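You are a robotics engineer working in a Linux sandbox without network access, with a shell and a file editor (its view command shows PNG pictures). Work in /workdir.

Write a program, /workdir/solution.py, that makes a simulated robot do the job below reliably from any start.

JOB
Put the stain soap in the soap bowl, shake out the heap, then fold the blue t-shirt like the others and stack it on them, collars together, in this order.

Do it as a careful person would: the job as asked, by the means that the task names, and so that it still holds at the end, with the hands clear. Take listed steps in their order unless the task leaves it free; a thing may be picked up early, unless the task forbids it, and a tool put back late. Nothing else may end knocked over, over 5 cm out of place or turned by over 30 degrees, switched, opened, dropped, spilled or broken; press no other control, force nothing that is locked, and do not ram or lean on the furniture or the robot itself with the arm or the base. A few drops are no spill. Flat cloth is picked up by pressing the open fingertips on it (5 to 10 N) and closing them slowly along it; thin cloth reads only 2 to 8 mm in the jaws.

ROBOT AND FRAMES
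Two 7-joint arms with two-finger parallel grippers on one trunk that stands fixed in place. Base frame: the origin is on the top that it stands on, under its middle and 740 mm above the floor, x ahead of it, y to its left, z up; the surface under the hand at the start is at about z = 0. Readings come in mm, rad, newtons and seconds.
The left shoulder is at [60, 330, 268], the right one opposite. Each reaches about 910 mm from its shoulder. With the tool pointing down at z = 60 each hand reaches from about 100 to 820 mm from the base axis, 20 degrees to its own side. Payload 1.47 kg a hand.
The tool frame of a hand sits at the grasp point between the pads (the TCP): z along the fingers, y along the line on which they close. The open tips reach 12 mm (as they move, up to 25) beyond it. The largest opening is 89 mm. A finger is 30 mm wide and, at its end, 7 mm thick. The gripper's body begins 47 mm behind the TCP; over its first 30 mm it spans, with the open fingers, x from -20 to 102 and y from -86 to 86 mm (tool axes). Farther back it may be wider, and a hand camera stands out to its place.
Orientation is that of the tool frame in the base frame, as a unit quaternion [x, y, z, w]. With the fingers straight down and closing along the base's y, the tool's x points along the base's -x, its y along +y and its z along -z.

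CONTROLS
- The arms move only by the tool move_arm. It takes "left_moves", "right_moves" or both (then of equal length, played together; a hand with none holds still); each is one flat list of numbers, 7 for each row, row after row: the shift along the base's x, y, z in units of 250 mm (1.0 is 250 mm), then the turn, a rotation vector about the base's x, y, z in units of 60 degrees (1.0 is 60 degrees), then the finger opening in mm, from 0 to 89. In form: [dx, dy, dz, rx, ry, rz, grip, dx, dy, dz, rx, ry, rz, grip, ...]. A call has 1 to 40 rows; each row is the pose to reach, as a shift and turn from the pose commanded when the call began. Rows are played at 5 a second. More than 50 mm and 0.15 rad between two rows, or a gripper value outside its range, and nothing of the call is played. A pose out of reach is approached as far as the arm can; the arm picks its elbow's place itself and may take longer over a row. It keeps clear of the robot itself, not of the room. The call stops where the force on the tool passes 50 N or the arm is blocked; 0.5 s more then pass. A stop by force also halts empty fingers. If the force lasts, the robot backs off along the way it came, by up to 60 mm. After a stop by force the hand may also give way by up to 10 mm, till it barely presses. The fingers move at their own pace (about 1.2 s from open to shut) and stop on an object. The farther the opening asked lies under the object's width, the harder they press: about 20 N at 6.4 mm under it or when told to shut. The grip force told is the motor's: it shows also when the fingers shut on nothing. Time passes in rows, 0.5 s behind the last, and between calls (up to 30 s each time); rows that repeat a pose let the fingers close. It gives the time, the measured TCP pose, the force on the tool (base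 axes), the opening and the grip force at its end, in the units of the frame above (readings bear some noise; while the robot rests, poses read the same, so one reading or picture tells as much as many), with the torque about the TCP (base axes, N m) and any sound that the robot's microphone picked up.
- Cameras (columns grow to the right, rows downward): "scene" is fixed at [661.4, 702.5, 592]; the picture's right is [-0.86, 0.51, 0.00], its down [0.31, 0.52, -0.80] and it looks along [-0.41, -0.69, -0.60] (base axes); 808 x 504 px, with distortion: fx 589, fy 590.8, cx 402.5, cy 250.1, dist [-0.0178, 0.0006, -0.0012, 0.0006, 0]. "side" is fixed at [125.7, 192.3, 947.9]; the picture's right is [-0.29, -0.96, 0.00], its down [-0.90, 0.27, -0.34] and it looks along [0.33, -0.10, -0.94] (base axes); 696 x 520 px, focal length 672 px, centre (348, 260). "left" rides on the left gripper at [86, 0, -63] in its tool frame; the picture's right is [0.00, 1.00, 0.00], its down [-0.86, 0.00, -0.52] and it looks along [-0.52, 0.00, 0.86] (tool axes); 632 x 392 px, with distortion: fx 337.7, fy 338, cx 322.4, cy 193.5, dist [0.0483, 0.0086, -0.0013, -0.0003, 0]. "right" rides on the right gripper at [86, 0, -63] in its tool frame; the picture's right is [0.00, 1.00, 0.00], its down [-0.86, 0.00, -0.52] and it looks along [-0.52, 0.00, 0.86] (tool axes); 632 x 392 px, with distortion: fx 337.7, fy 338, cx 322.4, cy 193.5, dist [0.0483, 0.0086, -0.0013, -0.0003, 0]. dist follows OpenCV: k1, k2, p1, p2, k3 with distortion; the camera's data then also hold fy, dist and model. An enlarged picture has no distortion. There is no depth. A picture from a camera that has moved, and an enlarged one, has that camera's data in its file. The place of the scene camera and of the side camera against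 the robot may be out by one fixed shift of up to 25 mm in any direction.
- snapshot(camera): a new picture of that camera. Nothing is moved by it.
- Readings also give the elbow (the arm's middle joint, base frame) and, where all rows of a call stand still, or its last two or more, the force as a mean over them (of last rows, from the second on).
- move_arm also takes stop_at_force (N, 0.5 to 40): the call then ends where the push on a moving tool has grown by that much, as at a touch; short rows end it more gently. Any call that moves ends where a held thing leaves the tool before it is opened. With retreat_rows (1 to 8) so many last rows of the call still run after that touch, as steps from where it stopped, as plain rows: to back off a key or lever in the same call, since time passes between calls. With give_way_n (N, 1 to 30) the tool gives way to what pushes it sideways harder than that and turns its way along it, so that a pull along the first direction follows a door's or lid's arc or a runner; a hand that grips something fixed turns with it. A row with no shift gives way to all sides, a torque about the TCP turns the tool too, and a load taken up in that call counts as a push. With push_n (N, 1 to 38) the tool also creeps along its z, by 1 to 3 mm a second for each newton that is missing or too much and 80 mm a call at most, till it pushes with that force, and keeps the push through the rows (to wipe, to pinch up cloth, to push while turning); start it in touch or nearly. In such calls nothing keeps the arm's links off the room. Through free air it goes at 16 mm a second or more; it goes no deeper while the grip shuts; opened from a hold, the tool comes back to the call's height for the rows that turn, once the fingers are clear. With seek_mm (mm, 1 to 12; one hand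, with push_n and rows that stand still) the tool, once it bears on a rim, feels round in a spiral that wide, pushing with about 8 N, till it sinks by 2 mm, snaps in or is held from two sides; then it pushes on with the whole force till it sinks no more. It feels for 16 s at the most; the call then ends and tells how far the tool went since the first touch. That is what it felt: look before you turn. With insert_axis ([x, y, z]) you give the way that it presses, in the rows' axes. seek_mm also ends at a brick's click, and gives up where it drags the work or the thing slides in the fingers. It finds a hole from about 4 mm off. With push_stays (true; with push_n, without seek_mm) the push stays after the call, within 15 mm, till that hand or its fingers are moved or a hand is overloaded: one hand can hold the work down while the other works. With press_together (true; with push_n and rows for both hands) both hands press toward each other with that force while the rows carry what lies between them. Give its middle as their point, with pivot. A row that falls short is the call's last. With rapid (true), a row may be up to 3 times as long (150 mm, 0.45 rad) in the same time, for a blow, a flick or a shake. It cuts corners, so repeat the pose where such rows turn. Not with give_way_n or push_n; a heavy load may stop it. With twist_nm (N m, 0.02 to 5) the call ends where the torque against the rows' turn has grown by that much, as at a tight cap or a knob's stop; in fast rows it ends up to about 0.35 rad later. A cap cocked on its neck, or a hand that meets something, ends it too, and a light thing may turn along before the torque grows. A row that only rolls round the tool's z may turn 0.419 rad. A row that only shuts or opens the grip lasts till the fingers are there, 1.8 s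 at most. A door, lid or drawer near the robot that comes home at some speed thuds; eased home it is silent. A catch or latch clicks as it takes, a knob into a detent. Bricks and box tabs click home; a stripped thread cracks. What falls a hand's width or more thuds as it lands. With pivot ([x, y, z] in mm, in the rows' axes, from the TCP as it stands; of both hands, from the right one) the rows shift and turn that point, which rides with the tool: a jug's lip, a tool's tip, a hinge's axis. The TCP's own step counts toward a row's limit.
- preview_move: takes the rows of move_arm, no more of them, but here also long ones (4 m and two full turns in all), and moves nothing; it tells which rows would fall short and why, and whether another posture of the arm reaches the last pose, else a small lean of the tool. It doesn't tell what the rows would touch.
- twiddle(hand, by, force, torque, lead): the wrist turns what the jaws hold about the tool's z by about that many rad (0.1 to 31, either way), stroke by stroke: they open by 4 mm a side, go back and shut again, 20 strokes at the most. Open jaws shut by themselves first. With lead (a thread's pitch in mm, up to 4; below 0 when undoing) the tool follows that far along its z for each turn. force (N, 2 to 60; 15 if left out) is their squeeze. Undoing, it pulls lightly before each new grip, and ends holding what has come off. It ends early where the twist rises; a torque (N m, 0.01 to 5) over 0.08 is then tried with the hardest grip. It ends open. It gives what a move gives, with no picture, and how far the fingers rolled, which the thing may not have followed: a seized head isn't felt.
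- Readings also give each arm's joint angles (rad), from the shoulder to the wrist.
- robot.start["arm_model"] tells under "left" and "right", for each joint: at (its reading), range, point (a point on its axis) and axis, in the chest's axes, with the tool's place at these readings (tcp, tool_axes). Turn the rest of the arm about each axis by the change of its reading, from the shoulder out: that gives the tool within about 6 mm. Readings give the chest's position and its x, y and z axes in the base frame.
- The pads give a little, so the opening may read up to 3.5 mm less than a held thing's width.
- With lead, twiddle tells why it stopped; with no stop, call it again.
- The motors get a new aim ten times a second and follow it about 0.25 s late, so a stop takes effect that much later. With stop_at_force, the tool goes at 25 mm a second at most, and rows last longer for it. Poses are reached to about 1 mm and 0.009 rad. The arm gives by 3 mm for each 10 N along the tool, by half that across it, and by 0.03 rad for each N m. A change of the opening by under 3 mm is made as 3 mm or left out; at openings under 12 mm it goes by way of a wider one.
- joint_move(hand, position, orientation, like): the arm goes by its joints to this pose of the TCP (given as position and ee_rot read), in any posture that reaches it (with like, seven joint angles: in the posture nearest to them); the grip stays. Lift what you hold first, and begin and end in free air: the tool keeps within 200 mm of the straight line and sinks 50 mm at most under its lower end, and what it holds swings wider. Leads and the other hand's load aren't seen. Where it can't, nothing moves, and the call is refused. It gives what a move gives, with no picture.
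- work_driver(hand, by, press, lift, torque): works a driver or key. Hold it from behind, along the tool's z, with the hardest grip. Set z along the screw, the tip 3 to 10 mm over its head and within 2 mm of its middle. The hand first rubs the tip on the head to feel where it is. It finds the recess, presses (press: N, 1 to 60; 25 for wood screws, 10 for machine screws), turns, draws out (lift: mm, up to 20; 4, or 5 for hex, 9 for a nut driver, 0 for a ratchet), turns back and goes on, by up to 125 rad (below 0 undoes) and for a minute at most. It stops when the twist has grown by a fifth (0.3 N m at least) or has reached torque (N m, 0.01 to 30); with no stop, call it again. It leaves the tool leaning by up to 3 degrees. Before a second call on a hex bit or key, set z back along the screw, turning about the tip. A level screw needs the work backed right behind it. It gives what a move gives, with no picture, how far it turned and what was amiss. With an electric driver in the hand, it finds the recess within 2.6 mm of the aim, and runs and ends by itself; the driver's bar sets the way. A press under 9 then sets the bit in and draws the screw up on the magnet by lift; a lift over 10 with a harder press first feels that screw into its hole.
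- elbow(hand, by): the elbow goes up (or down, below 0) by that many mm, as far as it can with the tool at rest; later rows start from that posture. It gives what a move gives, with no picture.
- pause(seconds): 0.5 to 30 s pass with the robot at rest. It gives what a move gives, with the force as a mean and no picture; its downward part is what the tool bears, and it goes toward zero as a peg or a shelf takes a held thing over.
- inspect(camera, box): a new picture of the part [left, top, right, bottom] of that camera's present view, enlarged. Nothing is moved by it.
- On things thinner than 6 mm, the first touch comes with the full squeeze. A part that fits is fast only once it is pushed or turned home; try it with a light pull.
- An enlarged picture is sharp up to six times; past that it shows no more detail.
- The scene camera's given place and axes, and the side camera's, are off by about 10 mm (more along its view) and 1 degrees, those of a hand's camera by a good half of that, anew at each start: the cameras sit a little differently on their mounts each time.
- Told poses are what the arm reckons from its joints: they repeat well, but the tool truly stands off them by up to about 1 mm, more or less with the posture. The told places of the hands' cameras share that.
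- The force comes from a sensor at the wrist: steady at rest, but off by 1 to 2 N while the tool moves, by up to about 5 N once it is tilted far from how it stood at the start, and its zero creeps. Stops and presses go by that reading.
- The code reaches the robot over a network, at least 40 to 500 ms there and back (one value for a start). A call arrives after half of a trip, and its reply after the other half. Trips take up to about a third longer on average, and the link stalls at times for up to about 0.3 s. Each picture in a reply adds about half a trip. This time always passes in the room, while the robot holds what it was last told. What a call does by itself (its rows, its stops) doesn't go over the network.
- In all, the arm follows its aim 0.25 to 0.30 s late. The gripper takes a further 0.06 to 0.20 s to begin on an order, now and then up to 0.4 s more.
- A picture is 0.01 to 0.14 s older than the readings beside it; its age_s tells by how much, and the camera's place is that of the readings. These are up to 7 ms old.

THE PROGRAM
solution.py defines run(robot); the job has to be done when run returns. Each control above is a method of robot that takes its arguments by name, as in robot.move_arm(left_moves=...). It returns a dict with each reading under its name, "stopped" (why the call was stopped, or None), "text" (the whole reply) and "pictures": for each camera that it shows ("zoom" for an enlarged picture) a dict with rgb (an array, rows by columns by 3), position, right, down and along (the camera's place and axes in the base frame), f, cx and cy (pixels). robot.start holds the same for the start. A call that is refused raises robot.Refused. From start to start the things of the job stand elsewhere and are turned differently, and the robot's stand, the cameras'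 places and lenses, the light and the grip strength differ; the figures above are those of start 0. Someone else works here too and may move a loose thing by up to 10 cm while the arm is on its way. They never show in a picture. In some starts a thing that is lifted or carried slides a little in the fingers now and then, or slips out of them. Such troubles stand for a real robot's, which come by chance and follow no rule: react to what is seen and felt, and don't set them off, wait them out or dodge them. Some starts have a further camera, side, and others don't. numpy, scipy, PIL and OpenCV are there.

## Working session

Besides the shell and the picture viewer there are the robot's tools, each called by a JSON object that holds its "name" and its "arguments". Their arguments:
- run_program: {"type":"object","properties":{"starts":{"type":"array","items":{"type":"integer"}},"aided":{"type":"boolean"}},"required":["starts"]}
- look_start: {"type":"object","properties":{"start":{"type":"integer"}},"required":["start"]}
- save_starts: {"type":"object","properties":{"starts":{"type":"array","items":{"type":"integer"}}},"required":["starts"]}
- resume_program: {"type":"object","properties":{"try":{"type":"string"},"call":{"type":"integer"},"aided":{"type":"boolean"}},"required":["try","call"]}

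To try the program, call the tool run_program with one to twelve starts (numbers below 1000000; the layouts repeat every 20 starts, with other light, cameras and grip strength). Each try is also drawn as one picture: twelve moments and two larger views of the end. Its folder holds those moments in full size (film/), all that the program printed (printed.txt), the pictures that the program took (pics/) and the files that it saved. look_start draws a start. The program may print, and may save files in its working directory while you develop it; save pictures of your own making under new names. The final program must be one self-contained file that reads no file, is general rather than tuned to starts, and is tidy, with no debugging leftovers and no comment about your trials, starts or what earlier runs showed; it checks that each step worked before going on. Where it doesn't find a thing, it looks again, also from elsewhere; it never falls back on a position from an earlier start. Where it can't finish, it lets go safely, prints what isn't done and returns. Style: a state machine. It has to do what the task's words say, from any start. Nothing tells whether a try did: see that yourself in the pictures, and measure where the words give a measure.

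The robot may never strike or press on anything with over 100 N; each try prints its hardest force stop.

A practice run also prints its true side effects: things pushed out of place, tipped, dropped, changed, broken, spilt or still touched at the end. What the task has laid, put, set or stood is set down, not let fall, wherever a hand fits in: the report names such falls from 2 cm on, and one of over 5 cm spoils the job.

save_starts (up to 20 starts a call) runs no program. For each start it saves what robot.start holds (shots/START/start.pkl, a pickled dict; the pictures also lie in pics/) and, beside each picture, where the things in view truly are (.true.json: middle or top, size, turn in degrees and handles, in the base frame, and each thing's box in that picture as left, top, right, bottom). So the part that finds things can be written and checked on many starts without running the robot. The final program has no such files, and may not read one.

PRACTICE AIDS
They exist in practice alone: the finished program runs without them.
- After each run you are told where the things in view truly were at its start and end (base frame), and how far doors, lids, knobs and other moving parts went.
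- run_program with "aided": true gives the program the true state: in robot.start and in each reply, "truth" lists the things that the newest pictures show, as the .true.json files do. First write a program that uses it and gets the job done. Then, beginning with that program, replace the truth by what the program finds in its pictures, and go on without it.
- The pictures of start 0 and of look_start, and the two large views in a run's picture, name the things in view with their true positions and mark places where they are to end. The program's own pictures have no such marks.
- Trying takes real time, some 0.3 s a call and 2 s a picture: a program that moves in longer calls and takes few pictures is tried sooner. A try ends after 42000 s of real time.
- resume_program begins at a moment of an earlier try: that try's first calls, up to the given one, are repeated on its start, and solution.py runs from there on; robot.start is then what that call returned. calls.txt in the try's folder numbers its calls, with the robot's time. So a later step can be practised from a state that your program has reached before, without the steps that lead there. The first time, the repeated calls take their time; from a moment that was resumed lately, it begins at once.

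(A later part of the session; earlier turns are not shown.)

```bash
cd /workdir && cat src/b_sight.py src/c_cloth.py
```

```text
class Patch:
    """A top-down raster of a level plane; rows run along `angle`, columns to its left."""

    def __init__(self, centre, half, step, angle=0.0):
        self.step, self.axes = step, np.array([unit(angle), unit(angle + 90)])
        half = np.broadcast_to(half, 2)
        self.shape = tuple(int(2 * h / step) + 1 for h in half)
        self.corner = np.array(centre[:2], float) - half @ self.axes
        self.xy = self.world(np.moveaxis(np.indices(self.shape), 0, -1))

    def world(self, cells):
        return self.corner + self.step * np.asarray(cells, float) @ self.axes

    def read(self, image, xy):
        """The image's values at base-frame points."""
        cells = np.moveaxis((xy - self.corner) @ self.axes.T / self.step, -1, 0)
        return ndimage.map_coordinates(image.astype(np.float32), cells, order=1, mode='nearest')

    def disc(self, radius):
        size = 2 * int(round(radius / self.step)) + 1
        return cv2.getStructuringElement(cv2.MORPH_ELLIPSE, (size, size))

    def morph(self, mask, operation, radius):
        return cv2.morphologyEx(mask.astype(np.uint8), operation, self.disc(radius)) > 0

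    def depth(self, mask):
        """Distance from the mask's border in mm: positive inside, negative outside."""
        inner, outer = (cv2.distanceTransform(m.astype(np.uint8), cv2.DIST_L2, 0) for m in (mask, ~mask))
        return np.where(mask, inner - .5, .5 - outer) * self.step

    def blobs(self, mask, least):
        """The connected parts of the mask with at least that area, largest first."""
        count, labels, stats, _ = cv2.connectedComponentsWithStats(mask.astype(np.uint8))
        areas = stats[:, cv2.CC_STAT_AREA] * self.step ** 2
        return [labels == k for k in sorted(range(1, count), key=lambda k: -areas[k]) if areas[k] >= least]

    def area(self, mask):
        return mask.sum() * self.step ** 2

    def outline(self, mask):
        contours = cv2.findContours(mask.astype(np.uint8), cv2.RETR_EXTERNAL, cv2.CHAIN_APPROX_NONE)[0]
        return self.world(max(contours, key=len)[:, 0, ::-1])

    def hull(self, mask):
        filled = np.zeros(self.shape, np.uint8)
        return cv2.fillConvexPoly(filled, cv2.convexHull(cv2.findNonZero(mask.astype(np.uint8))), 1) > 0


class Box:
    """A rectangle on the table: its length lies along the heading `angle`."""

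    def __init__(self, centre, angle, length, width):
        self.centre, self.angle, self.length, self.width = np.array(centre, float), angle, length, width
        self.axes = np.array([unit(angle), unit(angle + 90)])

    @classmethod
    def around(cls, points):
        centre, (a, b), angle = cv2.minAreaRect(points.astype(np.float32))
        return cls(centre, angle, a, b) if a > b else cls(centre, angle + 90, b, a)

    def point(self, along, across):
        return self.centre + np.array([along, across]) @ self.axes

    def local(self, xy):
        return (xy - self.centre) @ self.axes.T

    def outside(self, xy):
        """Distance of points from the rectangle, negative inside."""
        over = abs(self.local(xy)) - [self.length / 2, self.width / 2]
        return norm(np.maximum(over, 0)) + np.minimum(over.max(-1), 0)


class View:
    """A picture of a hand camera. Its colours are read as log ratios against the table's green."""

    def __init__(self, hand, picture, opening):
        self.hand, self.rgb = hand, np.ascontiguousarray(picture['rgb'])
        self.lens = np.array([[picture['f'], 0, picture['cx']], [0, picture.get('fy', picture['f']), picture['cy']], [0, 0, 1]])
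        self.dist = np.array(picture.get('dist', [0] * 5), float)
        self.told = np.array([picture[k] for k in ('right', 'down', 'along')]).T, np.array(picture['position'])
        self.frame, self.position = self.told
        red, green, blue = np.moveaxis(np.log(cv2.GaussianBlur(self.rgb.astype(np.float32), (0, 0), .7) + 6), -1, 0)
        self.tones = np.dstack([green, red - green, blue - green])
        self.clear = np.ones(self.rgb.shape[:2], np.uint8)
        for side in (1, -1):
            finger = np.array([(x, side * y, z) for z, thick, wide in ((33 - opening / 7, 12, 10), (-35, 25, 22))
                               for x in (-wide, wide) for y in (opening / 2 - 4, opening / 2 + thick)]) - [86, 0, -63]
            pixels = self.pixels(finger @ np.array([[0, 1, 0], [-.86, 0, -.52], [-.52, 0, .86]]).T)
            cv2.fillConvexPoly(self.clear, cv2.convexHull(pixels.astype(np.int32)), 0)

    def pixels(self, local):
        depth = np.maximum(local[..., 2], 1e-3)
        x, y = np.clip(local[..., 0] / depth, -3, 3), np.clip(local[..., 1] / depth, -3, 3)
        k1, k2, p1, p2, k3 = self.dist
        r2 = np.minimum(x * x + y * y, 1.5)
        gain = 1 + k1 * r2 + k2 * r2 ** 2 + k3 * r2 ** 3
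        bent = np.stack([x * gain + 2 * p1 * x * y + p2 * (r2 + 2 * x * x), y * gain + p1 * (r2 + 2 * y * y) + 2 * p2 * x * y], -1)
        return (bent * np.diag(self.lens)[:2] + self.lens[:2, 2]).astype(np.float32)

    def rays(self, pixels):
        flat = cv2.undistortPoints(np.array(pixels, float).reshape(-1, 1, 2), self.lens, self.dist)[:, 0]
        rays = np.c_[flat, np.ones(len(flat))]
        return rays / norm(rays)[:, None]

    def mount(self, error):
        """Corrects the told camera pose by a turn and a shift in the camera's own axes."""
        frame, position = self.told
        self.frame, self.position = frame @ Rot.from_rotvec(error[:3]).as_matrix(), position + frame @ error[3:]

    def onto(self, patch, z, image):
        pixels = self.pixels((np.dstack([patch.xy, np.full(patch.shape, z)]) - self.position) @ self.frame)
        return cv2.remap(image, pixels, None, cv2.INTER_LINEAR)

    def table_tones(self):
        patch = Patch((380, 0), (260, 380), 8)
        tones = self.onto(patch, 0, self.tones)[self.onto(patch, 0, self.clear) > 0]
        return tones[(tones[:, 1] < .12) & (tones[:, 1] > -.24) & (tones[:, 2] < -.04) & (tones[:, 2] > -.42)]

    def balance(self, green):
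        """Takes the camera's cast and this picture's exposure out of the tones."""
        tones = self.table_tones()
        level = tones[norm(tones[:, 1:] - green[1:]) < .06, 0]
        self.tones = self.tones - np.float32([np.median(level) if len(level) > 40 else green[0], *green[1:]])

    def colours(self, patch, z):
        """Masks of the colours of the job's things on the plane at height z."""
        seen = self.onto(patch, z, self.clear) > 0
        light, red, blue = np.moveaxis(self.onto(patch, z, self.tones), -1, 0)
        masks = dict(green=(np.hypot(red + .02, blue - .02) < .11) & (abs(light) < .6),
                     blue=(blue - .6 * red > .25) & (red < .04) & (blue > .12),
                     red=(red > .45) & (blue > -.14),
                     yellow=(light > .15) & (blue - .5 * red < -.17) & (red < .33),
                     white=(light > .27) & (blue > .02) & (red > -.08) & (red < .3), seen=seen)
        return {name: mask & seen for name, mask in masks.items()}


def mount_errors(views):
    """How each hand camera sits on its mount, from features that several pictures share."""
    sift, features, matches = cv2.SIFT_create(1500, contrastThreshold=.004), [], []
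    for view in views:
        keys, looks = sift.detectAndCompute(cv2.cvtColor(view.rgb, cv2.COLOR_RGB2GRAY), view.clear)
        pixels = np.array([k.pt for k in keys])
        plain = cv2.erode((norm(view.tones[..., 1:]) < .13).astype(np.uint8), np.ones((9, 9)))
        features.append((view.rays(pixels), np.sqrt(looks / looks.sum(1, keepdims=True)), plain[tuple(pixels.T[::-1].astype(int))] > 0))
    for i, j in itertools.combinations(range(len(views)), 2):
        alike = features[i][1] @ features[j][1].T
        best, (second, first) = alike.argmax(1), np.sort(alike, 1)[:, -2:].T
        for a in np.flatnonzero((1 - first < .7 * (1 - second)) & (alike.argmax(0)[best] == np.arange(len(best)))):
            matches.append([i, j, *features[i][0][a], *features[j][0][best[a]], features[i][2][a] & features[j][2][best[a]]])
    matches = np.array(matches).reshape(-1, 9)
    frames, positions = (np.array([view.told[k] for view in views]) for k in (0, 1))
    which, spread = [HANDS.index(view.hand) for view in views], np.repeat([.01, 5.0], 3)

    def meet(x):
        errors = (x.reshape(2, 6) * spread)[which]
        frame, position = frames @ Rot.from_rotvec(errors[:, :3]).as_matrix(), positions + (frames @ errors[:, 3:, None])[..., 0]
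        i, j = matches[:, :2].T.astype(int)
        a, b = (frame[i] @ matches[:, 2:5, None])[..., 0], (frame[j] @ matches[:, 5:8, None])[..., 0]
        across, base = np.cross(a, b), position[j] - position[i]
        sine = np.maximum(norm(across), 1e-6)
        reach = (np.cross(base, b) * across).sum(1) / sine ** 2
        return (base * across).sum(1) / sine, position[i, 2] + reach * a[:, 2], sine

    def misfit(x):
        miss, height, sine = meet(x)
        return np.r_[miss, (height * sine)[matches[:, 8] > 0], 1.5 * x]

    x = np.zeros(12)
    miss, height, sine = meet(x)
    matches = matches[(abs(miss) < 30) & (height > -60) & (height < 160) & (sine > .12)]
    for scale in (4, 1.5):
        x = least_squares(misfit, x, loss='cauchy', f_scale=scale).x
    return dict(zip(HANDS, x.reshape(2, 6) * spread))


def find_table(views):
    patch = Patch((500, 0), (900, 1300), 8)
    green = sum(patch.morph(view.colours(patch, 0)['green'], cv2.MORPH_OPEN, 16) for view in views) > 0
    table = Box.around(patch.outline(patch.blobs(green, 0)[0]))
    return Box(table.centre, table.angle, table.length + 20, table.width + 20)


def sightings(views, patch, z, colour, least, table):
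    """Blobs of a colour on the table that a view shows whole, each with how steeply it is seen."""
    for view in views:
        colours = view.colours(patch, z)
        hidden = patch.morph(~colours['seen'], cv2.MORPH_DILATE, 6)
        for blob in patch.blobs(patch.morph(colours[colour], cv2.MORPH_OPEN, 4), least):
            centre = patch.xy[blob].mean(0)
            if table.outside(centre) < -20 and not (blob & hidden).any():
                yield blob, colours, norm(centre - view.position[:2]) / view.position[2] + view.position[2] / 2000


def find_bowl(views, patch, table):
    """The centre of the round white rim, or None."""
    found = []
    for blob, _, slant in sightings(views, patch, BOWL_HEIGHT, 'white', 4000, table):
        centre, radius = cv2.minEnclosingCircle(patch.outline(blob).astype(np.float32))
        if abs(radius - BOWL_RADIUS) < 7 and patch.area(patch.hull(blob)) > .88 * np.pi * radius ** 2:
            found.append((slant, centre))
    return np.array(min(found)[1]) if found else None


def find_soap(views, patch, table):
    found = []
    for blob, _, slant in sightings(views, patch, SOAP[2] / 2, 'yellow', 900, table):
        box = Box.around(patch.outline(blob))
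        if .6 * SOAP[0] < box.length < 1.5 * SOAP[0] and .8 * SOAP[2] < box.width < 1.6 * SOAP[1]:
            found.append((slant, box))
    return min(found, key=lambda f: f[0])[1] if found else None


def square_up(patch, mask, angle):
    """The rectangle along the middle parts of a roughly rectangular mask's four sides."""
    outline, centre = patch.outline(mask), patch.xy[mask].mean(0)
    for _ in range(3):
        axes = np.array([unit(angle), unit(angle + 90)])
        local, half = (outline - centre) @ axes.T, 2 * abs((patch.xy[mask] - centre) @ axes.T).mean(0)
        sides, tilts = {}, []
        for k, sign in itertools.product((0, 1), (1, -1)):
            side = local[(sign * local[:, k] > 0) & (abs(local[:, 1 - k]) < .75 * half[1 - k])]
            sides[k, sign] = np.median(side[:, k]) + sign * patch.step / 2
            tilts.append((2 * k - 1) * np.degrees(np.arctan(np.polyfit(side[:, 1 - k], side[:, k], 1)[0])))
        centre = centre + np.array([sides[k, 1] + sides[k, -1] for k in (0, 1)]) / 2 @ axes
        angle += np.mean(tilts)
    return Box(centre, angle, *(sides[k, 1] - sides[k, -1] for k in (0, 1)))


def find_pile(views, patch, table):
    """The top shirt of the pile, its length heading from the collar to the end that shows the print."""
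    found = []
    for blob, colours, slant in sightings(views, patch, PILE_HEIGHT - 6, 'red', 20000, table):
        shirt = patch.hull(blob)
        box, motif = Box.around(patch.outline(shirt)), colours['white'] & shirt
        if 150 < box.width and box.length < 300 and patch.area(motif) > 1000:
            toward = heading(patch.xy[motif].mean(0) - box.centre)
            found.append((slant, square_up(patch, shirt, toward + wrap(box.angle - toward, 90))))
    return min(found, key=lambda f: f[0])[1] if found else None


class Eyes:
    """Takes pictures with the hand cameras, once these are calibrated on a round of views."""
    ROUND = (((380, 330, 560), 0, 31), ((400, 20, 560), -70, 31), ((480, 330, 420), 55, 31), ((480, 200, 480), 0, 58))

    def __init__(self, rig):
        self.rig, self.green, self.errors, self.table = rig, None, None, None

    def shoot(self, hand):
        view = View(hand, self.rig.robot.snapshot(camera=hand)['pictures'][hand], self.rig.opening(hand))
        if self.errors:
            view.balance(self.green[hand])
            view.mount(self.errors[hand])
        return view

    def look_round(self, offset=0.0):
        """Views of the whole table from both hands; the first round also calibrates the cameras."""
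        views = [] if self.errors else [self.shoot(hand) for hand in HANDS]
        self.rig.rest()
        for hand in HANDS:
            if self.rig.grip[hand] < 85:
                self.rig.set_grip([hand], 89)
            for (x, y, z), camera, lean in self.ROUND:
                self.rig.jump(hand, (np.array([x - offset, y * SIDE[hand], z], float), tool(camera * SIDE[hand], lean)))
                views.append(self.shoot(hand))
            self.rig.rest([hand])
        if not self.errors:
            self.green = {h: np.median(np.concatenate([v.table_tones() for v in views if v.hand == h]), 0) for h in HANDS}
            for view in views:
                view.balance(self.green[view.hand])
            self.errors = mount_errors(views)
            for view in views:
                view.mount(self.errors[view.hand])
            self.table = find_table(views)
        return views

    def above(self, xy, height=690.0, angle=0.0):
        """A view from as straight above the point as a hand gets, the picture's top toward `angle` if it can."""
        def options(hand, _):
            out, found = xy - self.rig.arms[hand].base, []
            for back, lower, turn in itertools.product((0, 100, 200, 300), (0, 70), (0, 30, -30, 60, -60, 90, -90)):
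                if back and turn:
                    continue
                pose = tool(heading(out) if back else angle + turn, 31 + np.degrees(np.arctan2(back, height - lower)))
                camera = at(xy - back * out / norm(out), height - lower)
                found.append(Option([(camera - pose.apply([86, 0, -63 - TIP]), pose)],
                                    back / 15 + lower / 20 + abs(turn) / 20 + norm(out) / 150))
            return found

        plan = self.rig.assign([xy], options)
        self.rig.approach(plan, 89)
        return self.shoot(plan.hands[0])


class Cloth:
    """The blue shirt as one view shows it: its silhouette, outline and print."""

    def __init__(self, view, table, z=4.0):
        wide = Patch(view.position, (520, 640), 4.0)
        blobs = wide.blobs(wide.morph(view.colours(wide, z)['blue'], cv2.MORPH_OPEN, 4), 1500)
        points = [wide.xy[b] for b in blobs if table.outside(wide.xy[b].mean(0)) < 0]
        if not points:
            raise Trouble('the blue shirt is not in view')
        low, high = np.concatenate(points).min(0), np.concatenate(points).max(0)
        self.patch = patch = Patch((low + high) / 2, (high - low) / 2 + 50, 1.0)
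        colours = view.colours(patch, z)
        blue = np.any(patch.blobs(cv2.GaussianBlur(colours['blue'].astype(np.float32), (0, 0), 1.5) > .5, 800), 0)
        around, near = patch.morph(patch.hull(blue), cv2.MORPH_ERODE, 2), patch.depth(blue)
        self.motif = np.zeros(patch.shape, bool)
        for mark in patch.blobs(colours['white'], 60):
            self.motif |= mark & (around[mark].mean() > .7 and near[mark].max() > -7)
        joined = patch.morph(blue | self.motif, cv2.MORPH_CLOSE, 4) & patch.morph(self.motif, cv2.MORPH_DILATE, 8)
        self.mask = ndimage.binary_fill_holes(patch.blobs(blue | joined, 0)[0])
        self.motif &= self.mask
        self.whole = not (patch.morph(~colours['seen'], cv2.MORPH_DILATE, 4) & self.mask).any()
        self.field = patch.depth(self.mask)
        self.outline, self.points = patch.outline(self.mask), patch.xy[self.mask]
        self.centre, self.area = self.points.mean(0), patch.area(self.mask)

    def depth(self, xy):
        return self.patch.read(self.field, xy)

    def pinch(self, tip):
        """The point and closing heading that take a tip of the outline with the least cloth under the open fingers."""
        point = tip - 10 * unit(heading(tip - self.points[norm(self.points - tip) < 30].mean(0)))
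        fingers = np.array([(side * 26, across) for side in (1, -1) for across in (-12, 0, 12)])
        under = lambda angle: (np.maximum(self.depth(point + fingers @ [unit(angle), unit(angle + 90)]) + 5, 0) ** 2).sum()
        return point, min(range(0, 180, 5), key=under)

    def tips(self):
        """Pairs of points that stick out of the shirt's bulk, as cuffs and corners do; the likeliest pair first."""
        patch, tips = self.patch, []
        beyond = -patch.depth(self.field > 24) - 24
        for tip in patch.blobs(self.mask & (beyond > 3), 8)[:7]:
            points = patch.xy[tip & (beyond > beyond[tip].max() - 2)]
            tips.append((points.mean(0), patch.area(tip)))
        worth = lambda a, b: min(norm(a[0] - b[0]), 450) ** 1.2 * np.sqrt(min(a[1], 150) * min(b[1], 150))
        return [(a[0], b[0]) for a, b in sorted(itertools.combinations(tips, 2), key=lambda pair: -worth(*pair))]

    def beside(self, tip, other):
        """Points of the outline near a tip, by falling distance from the other tip."""
        found = [tip]
        for point in self.outline[np.argsort(-norm(self.outline - other))]:
            if norm(point - tip) < 150 and norm(point - other) > 160 and norm(np.array(found) - point).min() > 35:
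                found.append(point)
        return found[1:]

    def farthest(self, direction, among):
        """The outline's farthest point in a direction, among some of its points."""
        points = self.outline[among] if np.any(among) else self.outline
        reach = points @ direction
        return points[reach > reach.max() - 2].mean(0)

    def body(self):
        """The hem with both side seams, as a Box centred on the hem and heading for the collar; or None."""
        hem = [(0, y) for y in np.linspace(-.8, .8, 11)]
        marks = np.array(hem + [(x, side) for side in (1, -1) for x in np.linspace(40, 180, 8)])

        def misfit(x):
            return np.r_[self.depth(x[:2] + (marks * [1, x[3] / 2]) @ [unit(x[2]), unit(x[2] + 90)]), (x[3] - HEM) / 8]

        corners = cv2.approxPolyDP(cv2.convexHull(self.outline.astype(np.float32)), 4, True)[:, 0].astype(float)
        guesses = []
        for a, b in itertools.permutations(corners, 2):
            angle = heading(a - b) - 90
            if 270 < norm(a - b) < 390 and (self.centre - a) @ unit(angle) > 80:
                guesses.append(np.r_[(a + b) / 2, angle, HEM])
        fits = [least_squares(misfit, x, loss='soft_l1', f_scale=4, x_scale=[4, 4, 1, 4], max_nfev=30).x
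                for x in sorted(guesses, key=lambda x: abs(misfit(x)).mean())[:4]]
        for x in sorted(fits, key=lambda x: abs(misfit(x)).mean())[:1]:
            body = Box(x[:2], x[2], 0, x[3])
            body.misfit = abs(misfit(x)).mean()
            shown = body.local(self.patch.xy[self.motif])
            body.face_up = len(shown) * self.patch.step ** 2 > 600
            in_place = not body.face_up or ((abs(shown[:, 0] - 260) < 95) & (abs(shown[:, 1]) < 90)).mean() > .8
            if body.misfit < 4.5 and abs(x[3] - HEM) < 35 and in_place:
                return body
        return None

    def corner(self, frame, along, across, reach=70):
        """The outline's corner near the frame's point (along, across), with `along` 0 at the hem."""
        outward = np.array([-1 if along < 100 else 1, np.sign(across)]) @ frame.axes / np.sqrt(2)
        return self.farthest(outward, norm(self.outline - frame.point(along, across)) < reach)

    def end(self, frame, across, way):
        """Where the cloth ends on a line along the frame, ahead (way 1) or behind (way -1)."""
        among = abs(frame.local(self.outline)[:, 1] - across) < 10
        return frame.point(frame.local(self.farthest(way * frame.axes[0], among))[0], across)

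    def neck(self, frame):
        """The middle between the collar's two points."""
        local = frame.local(self.outline)
        return np.mean([self.farthest(frame.axes[0], abs(local[:, 1] - 60 * side) < 35) for side in (1, -1)], 0)

    def sleeve(self, frame, side):
        local = frame.local(self.outline)
        return self.farthest(np.array([.3, side]) @ frame.axes, local[:, 0] > 290)

    def edges(self, frame, stations):
        """How far the cloth reaches to the left and to the right of the frame's axis at each station."""
        local = frame.local(self.points)
        rows = [local[abs(local[:, 0] - x) < 6, 1] for x in stations]
        return {side: np.array([(side * row).max(initial=0) + 1 for row in rows]) for side in (1, -1)}
```

```bash
cd /workdir && cat src/e_job.py
```

```text
# Half outlines, from the hands' end on, of the room needed: by the flat shirt, by the shirt held by any two points,
# and by the shirt laid down only to change hands.
FLAT = [(-30, 160), (0, 178), (250, 178), (280, 212), (365, 268), (450, 170), (490, 60)]
SHAKEN = [(0, 235), (100, 215), (370, 185)]
TURNED = [(-30, 160), (0, 178), (300, 200), (420, 120)]
HALF_WIDTH = 104.0


class Job:
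    """The state machine: each state does one step, checks it and returns the next state."""
    MAX_STEPS, MAX_LIFTS = 45, 11

    def __init__(self, robot):
        self.rig = Rig(robot)
        self.eyes, self.hands = Eyes(self.rig), Hands(self.rig)
        self.soap = self.bowl = self.pile = self.cloth = self.spot = self.rough_spot = self.frame = None
        self.soap_done = self.stacked = False
        self.count = collections.Counter()

    def run(self):
        state = self.survey
        for _ in range(self.MAX_STEPS):
            try:
                state = state()
            except Trouble as trouble:
                print('Trouble in %s: %s' % (state.__name__, trouble))
                self.let_go()
                state = self.size_up if self.soap_done and state != self.survey else self.survey
            if state is None:
                break
        self.let_go()
        for done, what in ((self.soap_done, 'the soap is not in its bowl'), (self.stacked, 'the blue shirt is not neatly on the pile')):
            if not done:
                print('Not done:', what)

    def attempt(self, name, limit):
        self.count[name] += 1
        return self.count[name] <= limit

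    def let_go(self):
        """Sets down whatever the hands hold, and takes them clear."""
        rig = self.rig
        holding = [h for h in HANDS if rig.grip[h] < 14 and rig.opening(h) > rig.grip[h] + .8]

        def lower():
            if holding and max(rig.pose[h][0][2] for h in holding) > 110:
                rig.move({h: [(at(rig.pose[h][0], 110), tool(heading(rig.pose[h][1].apply([1, 0, 0]))))] for h in holding})
            if holding and min(rig.pose[h][0][2] for h in holding) > 25:
                rig.move({h: [touching(rig.pose[h][0], 6, rig.pose[h][1])] for h in holding}, stop_at_force=4)

        def open_up():
            for hand in holding:
                rig.set_grip([hand], min(rig.opening(hand) + 16, 89))

        def rise():
            low = [h for h in HANDS if rig.pose[h][0][2] < 110]
            if low:
                rig.shift(low, np.array([0, 0, 120.0]))

        for step in (lower, open_up, rise, rig.rest):
            try:
                step()
            except Trouble as trouble:
                print('Trouble in letting go:', trouble)

    def survey(self):
        if not self.attempt('survey', 5):
            return None
        views, table = self.eyes.look_round(25 * (self.count['survey'] - 1)), self.eyes.table
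        patch = Patch(table.centre, (table.length / 2, table.width / 2), 2.5, table.angle)
        self.bowl, self.soap, self.pile = (find(views, patch, table) for find in (find_bowl, find_soap, find_pile))
        blue = patch.blobs(sum(view.colours(patch, 20)['blue'].astype(int) for view in views) > 1, 8000)
        if self.bowl is None or not self.soap or not self.pile or not blue:
            return self.survey
        self.shirt_at = patch.xy[blue[0]].mean(0)
        self.soap_done = norm(self.soap.centre - self.bowl) < 35
        return self.size_up if self.soap_done else self.put_soap

    def plan_soap(self):
        soap, bowl, heap = self.soap, self.bowl, self.shirt_at
        across = unit(heading(bowl - soap.centre) + 90)
        vias = [(soap.centre + bowl) / 2 + k * across for k in (0, 80, -80, 160, -160)]
        via = min(vias, key=lambda p: max(220 - norm(p - heap), 0) + max(230 - p[0], 0) + max(self.eyes.table.outside(p) + 120, 0))
        passing = np.r_[np.linspace(soap.centre, via, 6)[1:], np.linspace(via, bowl, 6)]
        z = 110 if norm(passing - heap).min() > 170 else 185

        def options(hand, _):
            found = []
            for flip, (lean, cost), turn in itertools.product((0, 180), LEANS, (0, 45, -45, 90, -90, 135, -135)):
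                first, middle, last = (tool(soap.angle + flip + k * turn, lean) for k in (0, .5, 1))
                grasp, inside = touching(soap.centre, 4, first), touching(bowl, 9, last)
                found.append(Option([backed(grasp, 185), grasp, (at(soap.centre, z), first), (at(via, z), middle),
                                     backed(inside, 155), inside], cost + abs(turn) / 90))
            return found

        return self.rig.assign([soap], options)

    def put_soap(self):
        if not self.attempt('soap', 6):
            return None
        rig, plan = self.rig, self.plan_soap()
        (hand, option), = plan.options.items()
        _, (_, turn), lift, via, _, (_, last) = option.path
        rig.approach(plan, 72)
        for close in (False, True):
            seen = find_soap([self.eyes.shoot(hand)], Patch(self.soap.centre, 180, 1.5), self.eyes.table)
            if not seen or norm(seen.centre - self.soap.centre) > 12 or abs(wrap(seen.angle - self.soap.angle, 180)) > 14:
                rig.move({hand: [lift]})
                return self.check_soap
            if not close:
                self.soap = seen
                rig.move({hand: [backed(touching(seen.centre, 4, turn), 46)]}, step=40)
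        grasp = touching(self.soap.centre, 4, turn)
        rig.move({hand: [grasp]}, stop_at_force=8)
        if rig.pose[hand][0][2] < grasp[0][2] + 10:
            rig.set_grip([hand], 10)
        try:
            if 18 < rig.opening(hand) < 55:
                rig.move({hand: [lift, via]})
                self.lower_soap(hand, last)
        except Trouble as trouble:
            print('Trouble in carrying the soap:', trouble)
        self.let_go()
        return self.check_soap

    def lower_soap(self, hand, turn):
        """Finds the bowl under the hand and sets the soap down in it; after an early touch it looks once more."""
        rig = self.rig
        for last_try in (False, True):
            rig.move({hand: [backed(touching(self.bowl, 9, turn), 155)]})
            bowl = find_bowl([self.eyes.shoot(hand)], Patch(self.bowl, 200, 2.0), self.eyes.table)
            self.bowl = self.bowl if bowl is None else bowl
            inside = touching(self.bowl, 9, turn)
            rig.move({hand: [backed(inside, 40)]})
            rig.move({hand: [inside]}, stop_at_force=4)
            if last_try or rig.pose[hand][0][2] < inside[0][2] + 20:
                rig.set_grip([hand], min(rig.opening(hand) + 13, 89))
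                return rig.move({hand: [backed(inside, 130)]})

    def check_soap(self):
        for place in (self.bowl, self.soap.centre):
            view, patch = self.eyes.above(place, 520), Patch(place, 400, 2.0)
            bowl, soap = find_bowl([view], patch, self.eyes.table), find_soap([view], patch, self.eyes.table)
            self.bowl = self.bowl if bowl is None else bowl
            if soap:
                self.soap, self.soap_done = soap, norm(soap.centre - self.bowl) < 35
                return self.size_up if self.soap_done else self.put_soap
        return self.survey

    def look(self, z=4.0, height=690.0):
        """Looks at the shirt from above, again from another place if it isn't seen whole."""
        angle = self.frame.angle if self.frame else 0.0
        for turn in (0, 45, -45):
            self.cloth = Cloth(self.eyes.above(self.shirt_at, height, angle + turn), self.eyes.table, z)
            off, self.shirt_at = norm(self.cloth.centre - self.shirt_at), self.cloth.centre
            if self.cloth.whole and off < 150:
                break
            height = 690.0
        return self.cloth

    def hazard(self, points, clear=0.0):
        """The price of cloth at these points: off the table, or near the bowl or the robot's feet."""
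        over = lambda x: np.maximum(x, 0).max(-1) ** 2 / 40
        return (over(self.eyes.table.outside(points) + clear + 5) + 2 * over(BOWL_RADIUS + 40 + clear - norm(points - self.bowl))
                + over(130 + clear - norm(points)) + sum(over(160 + clear - norm(points - arm.base)) for arm in self.rig.arms.values()))

    def flap_jobs(self, frame, side, hem, sleeve, half=(HALF_WIDTH, HALF_WIDTH)):
        """The pinches that take the hem's corner and the sleeve over a line along the body."""
        out, jobs = side * frame.axes[1], []
        for point, beside, style, line in ((hem, -frame.axes[0], FLAP_HEM, half[0]), (sleeve, None, FLAP_SLEEVE, half[1])):
            pinch = style.pinch(point, out, beside)
            jobs.append((pinch, pinch[0] - (2 * ((pinch[0] - frame.centre) @ out - line) - style.loss) * out, style))
        return jobs

    @staticmethod
    def half_jobs(frame, length, shoulders):
        """The pinches that take both shoulders over to the hem."""
        jobs = []
        for side, shoulder in zip((1, -1), shoulders):
            pinch = HALF.pinch(shoulder, frame.axes[0], side * frame.axes[1])
            along, across = frame.local(pinch[0])
            jobs.append((pinch, frame.point(length - along + HALF.loss, across), HALF))
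        return jobs

    def plan_hem_lay(self, body, turn_over, spot):
        """Takes the hem's corners, with the hands swapped if the shirt is to be turned over."""
        pinches = [HEM_LAY.pinch(body.point(0, side * body.width / 2), -body.axes[0], side * body.axes[1]) for side in (1, -1)]
        span = min(norm(pinches[0][0] - pinches[1][0]), 314)
        plan = self.hands.plan_lay(pinches[::-1] if turn_over else pinches, spot, HEM_LAY, span)
        plan.span = span
        return plan

    def plan_shake(self, pinches, spot):
        return cheapest(self.hands.plan_lay(order, spot, HEAP) for order in (pinches, pinches[::-1]))

    def best_place(self, half, angles, rehearse):
        """Where to lay the shirt: clear of everything, at an angle of low price, and with the steps from there in reach."""
        half = np.array(half, float)
        corners = np.r_[half, half[::-1] * [1, -1], half[:1]]
        outline = np.concatenate([np.linspace(a, b, 5) for a, b in zip(corners, corners[1:])])
        outline = np.r_[outline, outline[::2] * [1, .6], outline[::2] * [1, .2]]
        places = np.stack(np.meshgrid(np.arange(150, 520, 10.0), np.arange(-340, 340, 10.0)), -1).reshape(-1, 2)
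        found = []
        for angle, price in angles.items():
            points = places[:, None] + outline @ [unit(angle), unit(angle + 90)]
            cost = (self.hazard(points) + np.maximum(25 - self.pile.outside(points), 0).max(1) ** 2 / 40
                    + price + (norm(points.mean(1) - [420, 0]) / 90) ** 2)
            for _ in range(3):
                best = cost.argmin()
                found.append((cost[best], Box(places[best], angle, 0, 0)))
                cost[norm(places - places[best]) < 45] = np.inf
        place, least = None, np.inf
        for cost, candidate in sorted(found, key=lambda f: f[0])[:24]:
            if cost + 10 < least:
                cost += rehearse(candidate, least - cost)
                place, least = (candidate, cost) if cost < least or not place else (place, least)
        return place

    def rehearse_folding(self, spot, budget):
        """What it would cost to lay, fold and stack the shirt with its hem at the spot, as far as the budget goes."""
        hands, cost = self.hands, 0.0
        plans = [lambda: hands.plan_fold(self.half_jobs(spot, 480, [spot.point(455, side * HALF_WIDTH) for side in (1, -1)]))]
        plans += [lambda side=side: hands.plan_fold(self.flap_jobs(spot, side, spot.point(0, side * 176), spot.point(365, side * 255)))
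                  for side in (1, -1)]
        plans += [lambda: self.plan_hem_lay(Box(spot.point(330, 0), spot.angle + 180, 0, HEM), True, spot)]
        for plan in plans:
            cost += plan().cost if cost < budget else 0
        return cost

    def rehearse_shaking(self, place, _):
        pinches = [(place.point(200, side * 100), place.angle) for side in (1, -1)]
        return (self.hands.plan_lay(pinches, place, HEAP).cost
                + self.plan_hem_lay(Box(place.point(350, 0), place.angle + 180, 0, HEM), True, self.spot).cost)

    def choose_spots(self):
        angles = range(-40, 101, 10)
        self.spot = self.best_place(FLAT, {a: (wrap(a - self.pile.angle) / 21) ** 2 for a in angles}, self.rehearse_folding)
        self.rough_spot = self.best_place(SHAKEN, {a: (a / 20) ** 2 for a in angles}, self.rehearse_shaking)
        return self.size_up

    def size_up(self):
        """Looks at how the shirt lies and picks the step that suits it."""
        if not self.spot:
            return self.choose_spots
        cloth = self.look(height=690.0 if self.frame else 450.0)
        body = cloth.body()
        if body and not body.face_up and abs(wrap(body.angle - self.spot.angle)) < 35:
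            neck = cloth.neck(body)
            edges = cloth.edges(body, (60, 140, 220))
            if norm(neck - body.centre) > 435 and (edges[1] + edges[-1]).min() > 325:
                self.frame = Box(body.centre, heading(neck - body.centre), norm(neck - body.centre), body.width)
                self.count['flap'] = 0
                return self.fold_side
        if not self.attempt('lift', self.MAX_LIFTS):
            return None
        return self.lay_flat if body else self.shake_out

    def shake_out(self):
        """Lifts the shirt by two of its ends, or by the nearest points to them that are in reach."""
        cloth, pairs, plans = self.cloth, [], []
        for a, b in cloth.tips()[:3]:
            near = [(tip, point) for tip, other in ((a, b), (b, a)) for point in cloth.beside(other, tip)[:4]]
            pairs += [(a, b)] + sorted(near, key=lambda pair: min(norm(pair[1] - a), norm(pair[1] - b)))
        for rank, pair in enumerate(pairs):
            if cheapest(plans).cost > 12 + 5 * rank:
                plans.append(self.plan_shake([cloth.pinch(tip) for tip in pair], self.rough_spot))
        if cheapest(plans).cost > 2 * FEASIBLE:
            raise Trouble('no two points of the shirt are in reach')
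        self.frame, self.shirt_at = self.rough_spot, self.rough_spot.point(200, 0)
        self.hands.lay(cheapest(plans), self.rough_spot, HEAP)
        return self.size_up

    def lay_flat(self):
        """Lays the shirt face down by its hem; first sideways, where the hands would have to cross for that."""
        body, spot = self.cloth.body(), self.spot
        plan = self.plan_hem_lay(body, body.face_up, spot)
        if plan.cost > 1.5 * FEASIBLE:
            def rehearse(place, _):
                laid = Box(place.centre, place.angle, 0, HEM)
                return self.plan_hem_lay(body, not body.face_up, place).cost + self.plan_hem_lay(laid, True, self.spot).cost

            spot = self.best_place(TURNED, {side * a: 0 for a in range(60, 121, 15) for side in (1, -1)}, rehearse)
            plan = self.plan_hem_lay(body, not body.face_up, spot)
        if plan.cost > 1.5 * FEASIBLE:
            return self.shake_out
        self.frame, self.shirt_at = spot, spot.point(240, 0)
        self.hands.lay(plan, spot, HEM_LAY, plan.span)
        return self.size_up

    def fold_side(self):
        """Folds in a side that is still out, with both hands at once where they can."""
        cloth, frame = self.cloth, self.frame
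        edges = cloth.edges(frame, np.linspace(25, frame.length - 60, 12))
        out = {side: (edges[side][0] > HALF_WIDTH + 35, edges[side][7:].max() > HALF_WIDTH + 45) for side in (1, -1)}
        side = next((side for side in (1, -1) if any(out[side])), None)
        if not side:
            return self.fold_half
        if not self.attempt('flap', 5):
            return self.size_up
        other = edges[-side][[1, -2]] if not any(out[-side]) else np.full(2, HALF_WIDTH)
        jobs = self.flap_jobs(frame, side, frame.point(0, side * edges[side][0]), cloth.sleeve(frame, side),
                              HALF_WIDTH + np.clip((HALF_WIDTH - other) / 2, -6, 6))
        jobs = [job for job, needed in zip(jobs, out[side]) if needed]
        plan = self.hands.plan_fold(jobs)
        if plan.cost > FEASIBLE:
            plan = self.hands.plan_fold(jobs[-1:])
        if plan.cost > FEASIBLE:
            raise Trouble('a side of the shirt is out of reach')
        self.hands.carry_out(plan)
        self.shirt_at = frame.point(frame.length / 2, 0)
        moved = norm(self.look(6).neck(frame) - frame.point(frame.length, 0))
        return self.fold_side if moved < 35 else self.size_up

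    def fold_half(self):
        cloth = self.cloth
        strip = square_up(cloth.patch, cloth.mask, self.frame.angle)
        frame = Box(strip.point(-strip.length / 2, 0), strip.angle, 0, strip.width)
        length = frame.local(cloth.neck(frame))[0]
        plan = self.hands.plan_fold(self.half_jobs(frame, length, [cloth.corner(frame, length - 25, side * strip.width / 2) for side in (1, -1)]))
        if plan.cost > FEASIBLE:
            raise Trouble('the shoulders are out of reach')
        self.hands.carry_out(plan)
        self.frame, self.shirt_at = frame, frame.point(length / 4, 0)
        return self.stack

    def stack(self):
        pile = find_pile([self.eyes.above(self.pile.centre, 520)], Patch(self.pile.centre, 300, 2.0), self.eyes.table)
        self.pile = pile or self.pile
        cloth = self.look(12, 520)
        packet = square_up(cloth.patch, cloth.mask, self.frame.angle)
        corners = {side: cloth.corner(packet, -packet.length / 2, side * packet.width / 2) for side in (1, -1)}
        plan = self.hands.plan_carry(packet, corners, self.pile)
        if plan.cost > 2 * FEASIBLE:
            raise Trouble('the pile is out of reach')
        self.frame, self.shirt_at = self.pile, self.pile.centre
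        self.hands.carry_out(plan)
        return self.check_stack

    def check_stack(self):
        self.look(PILE_HEIGHT + 10, 520)
        self.stacked = True
        return None


def run(robot):
    Job(robot).run()
```

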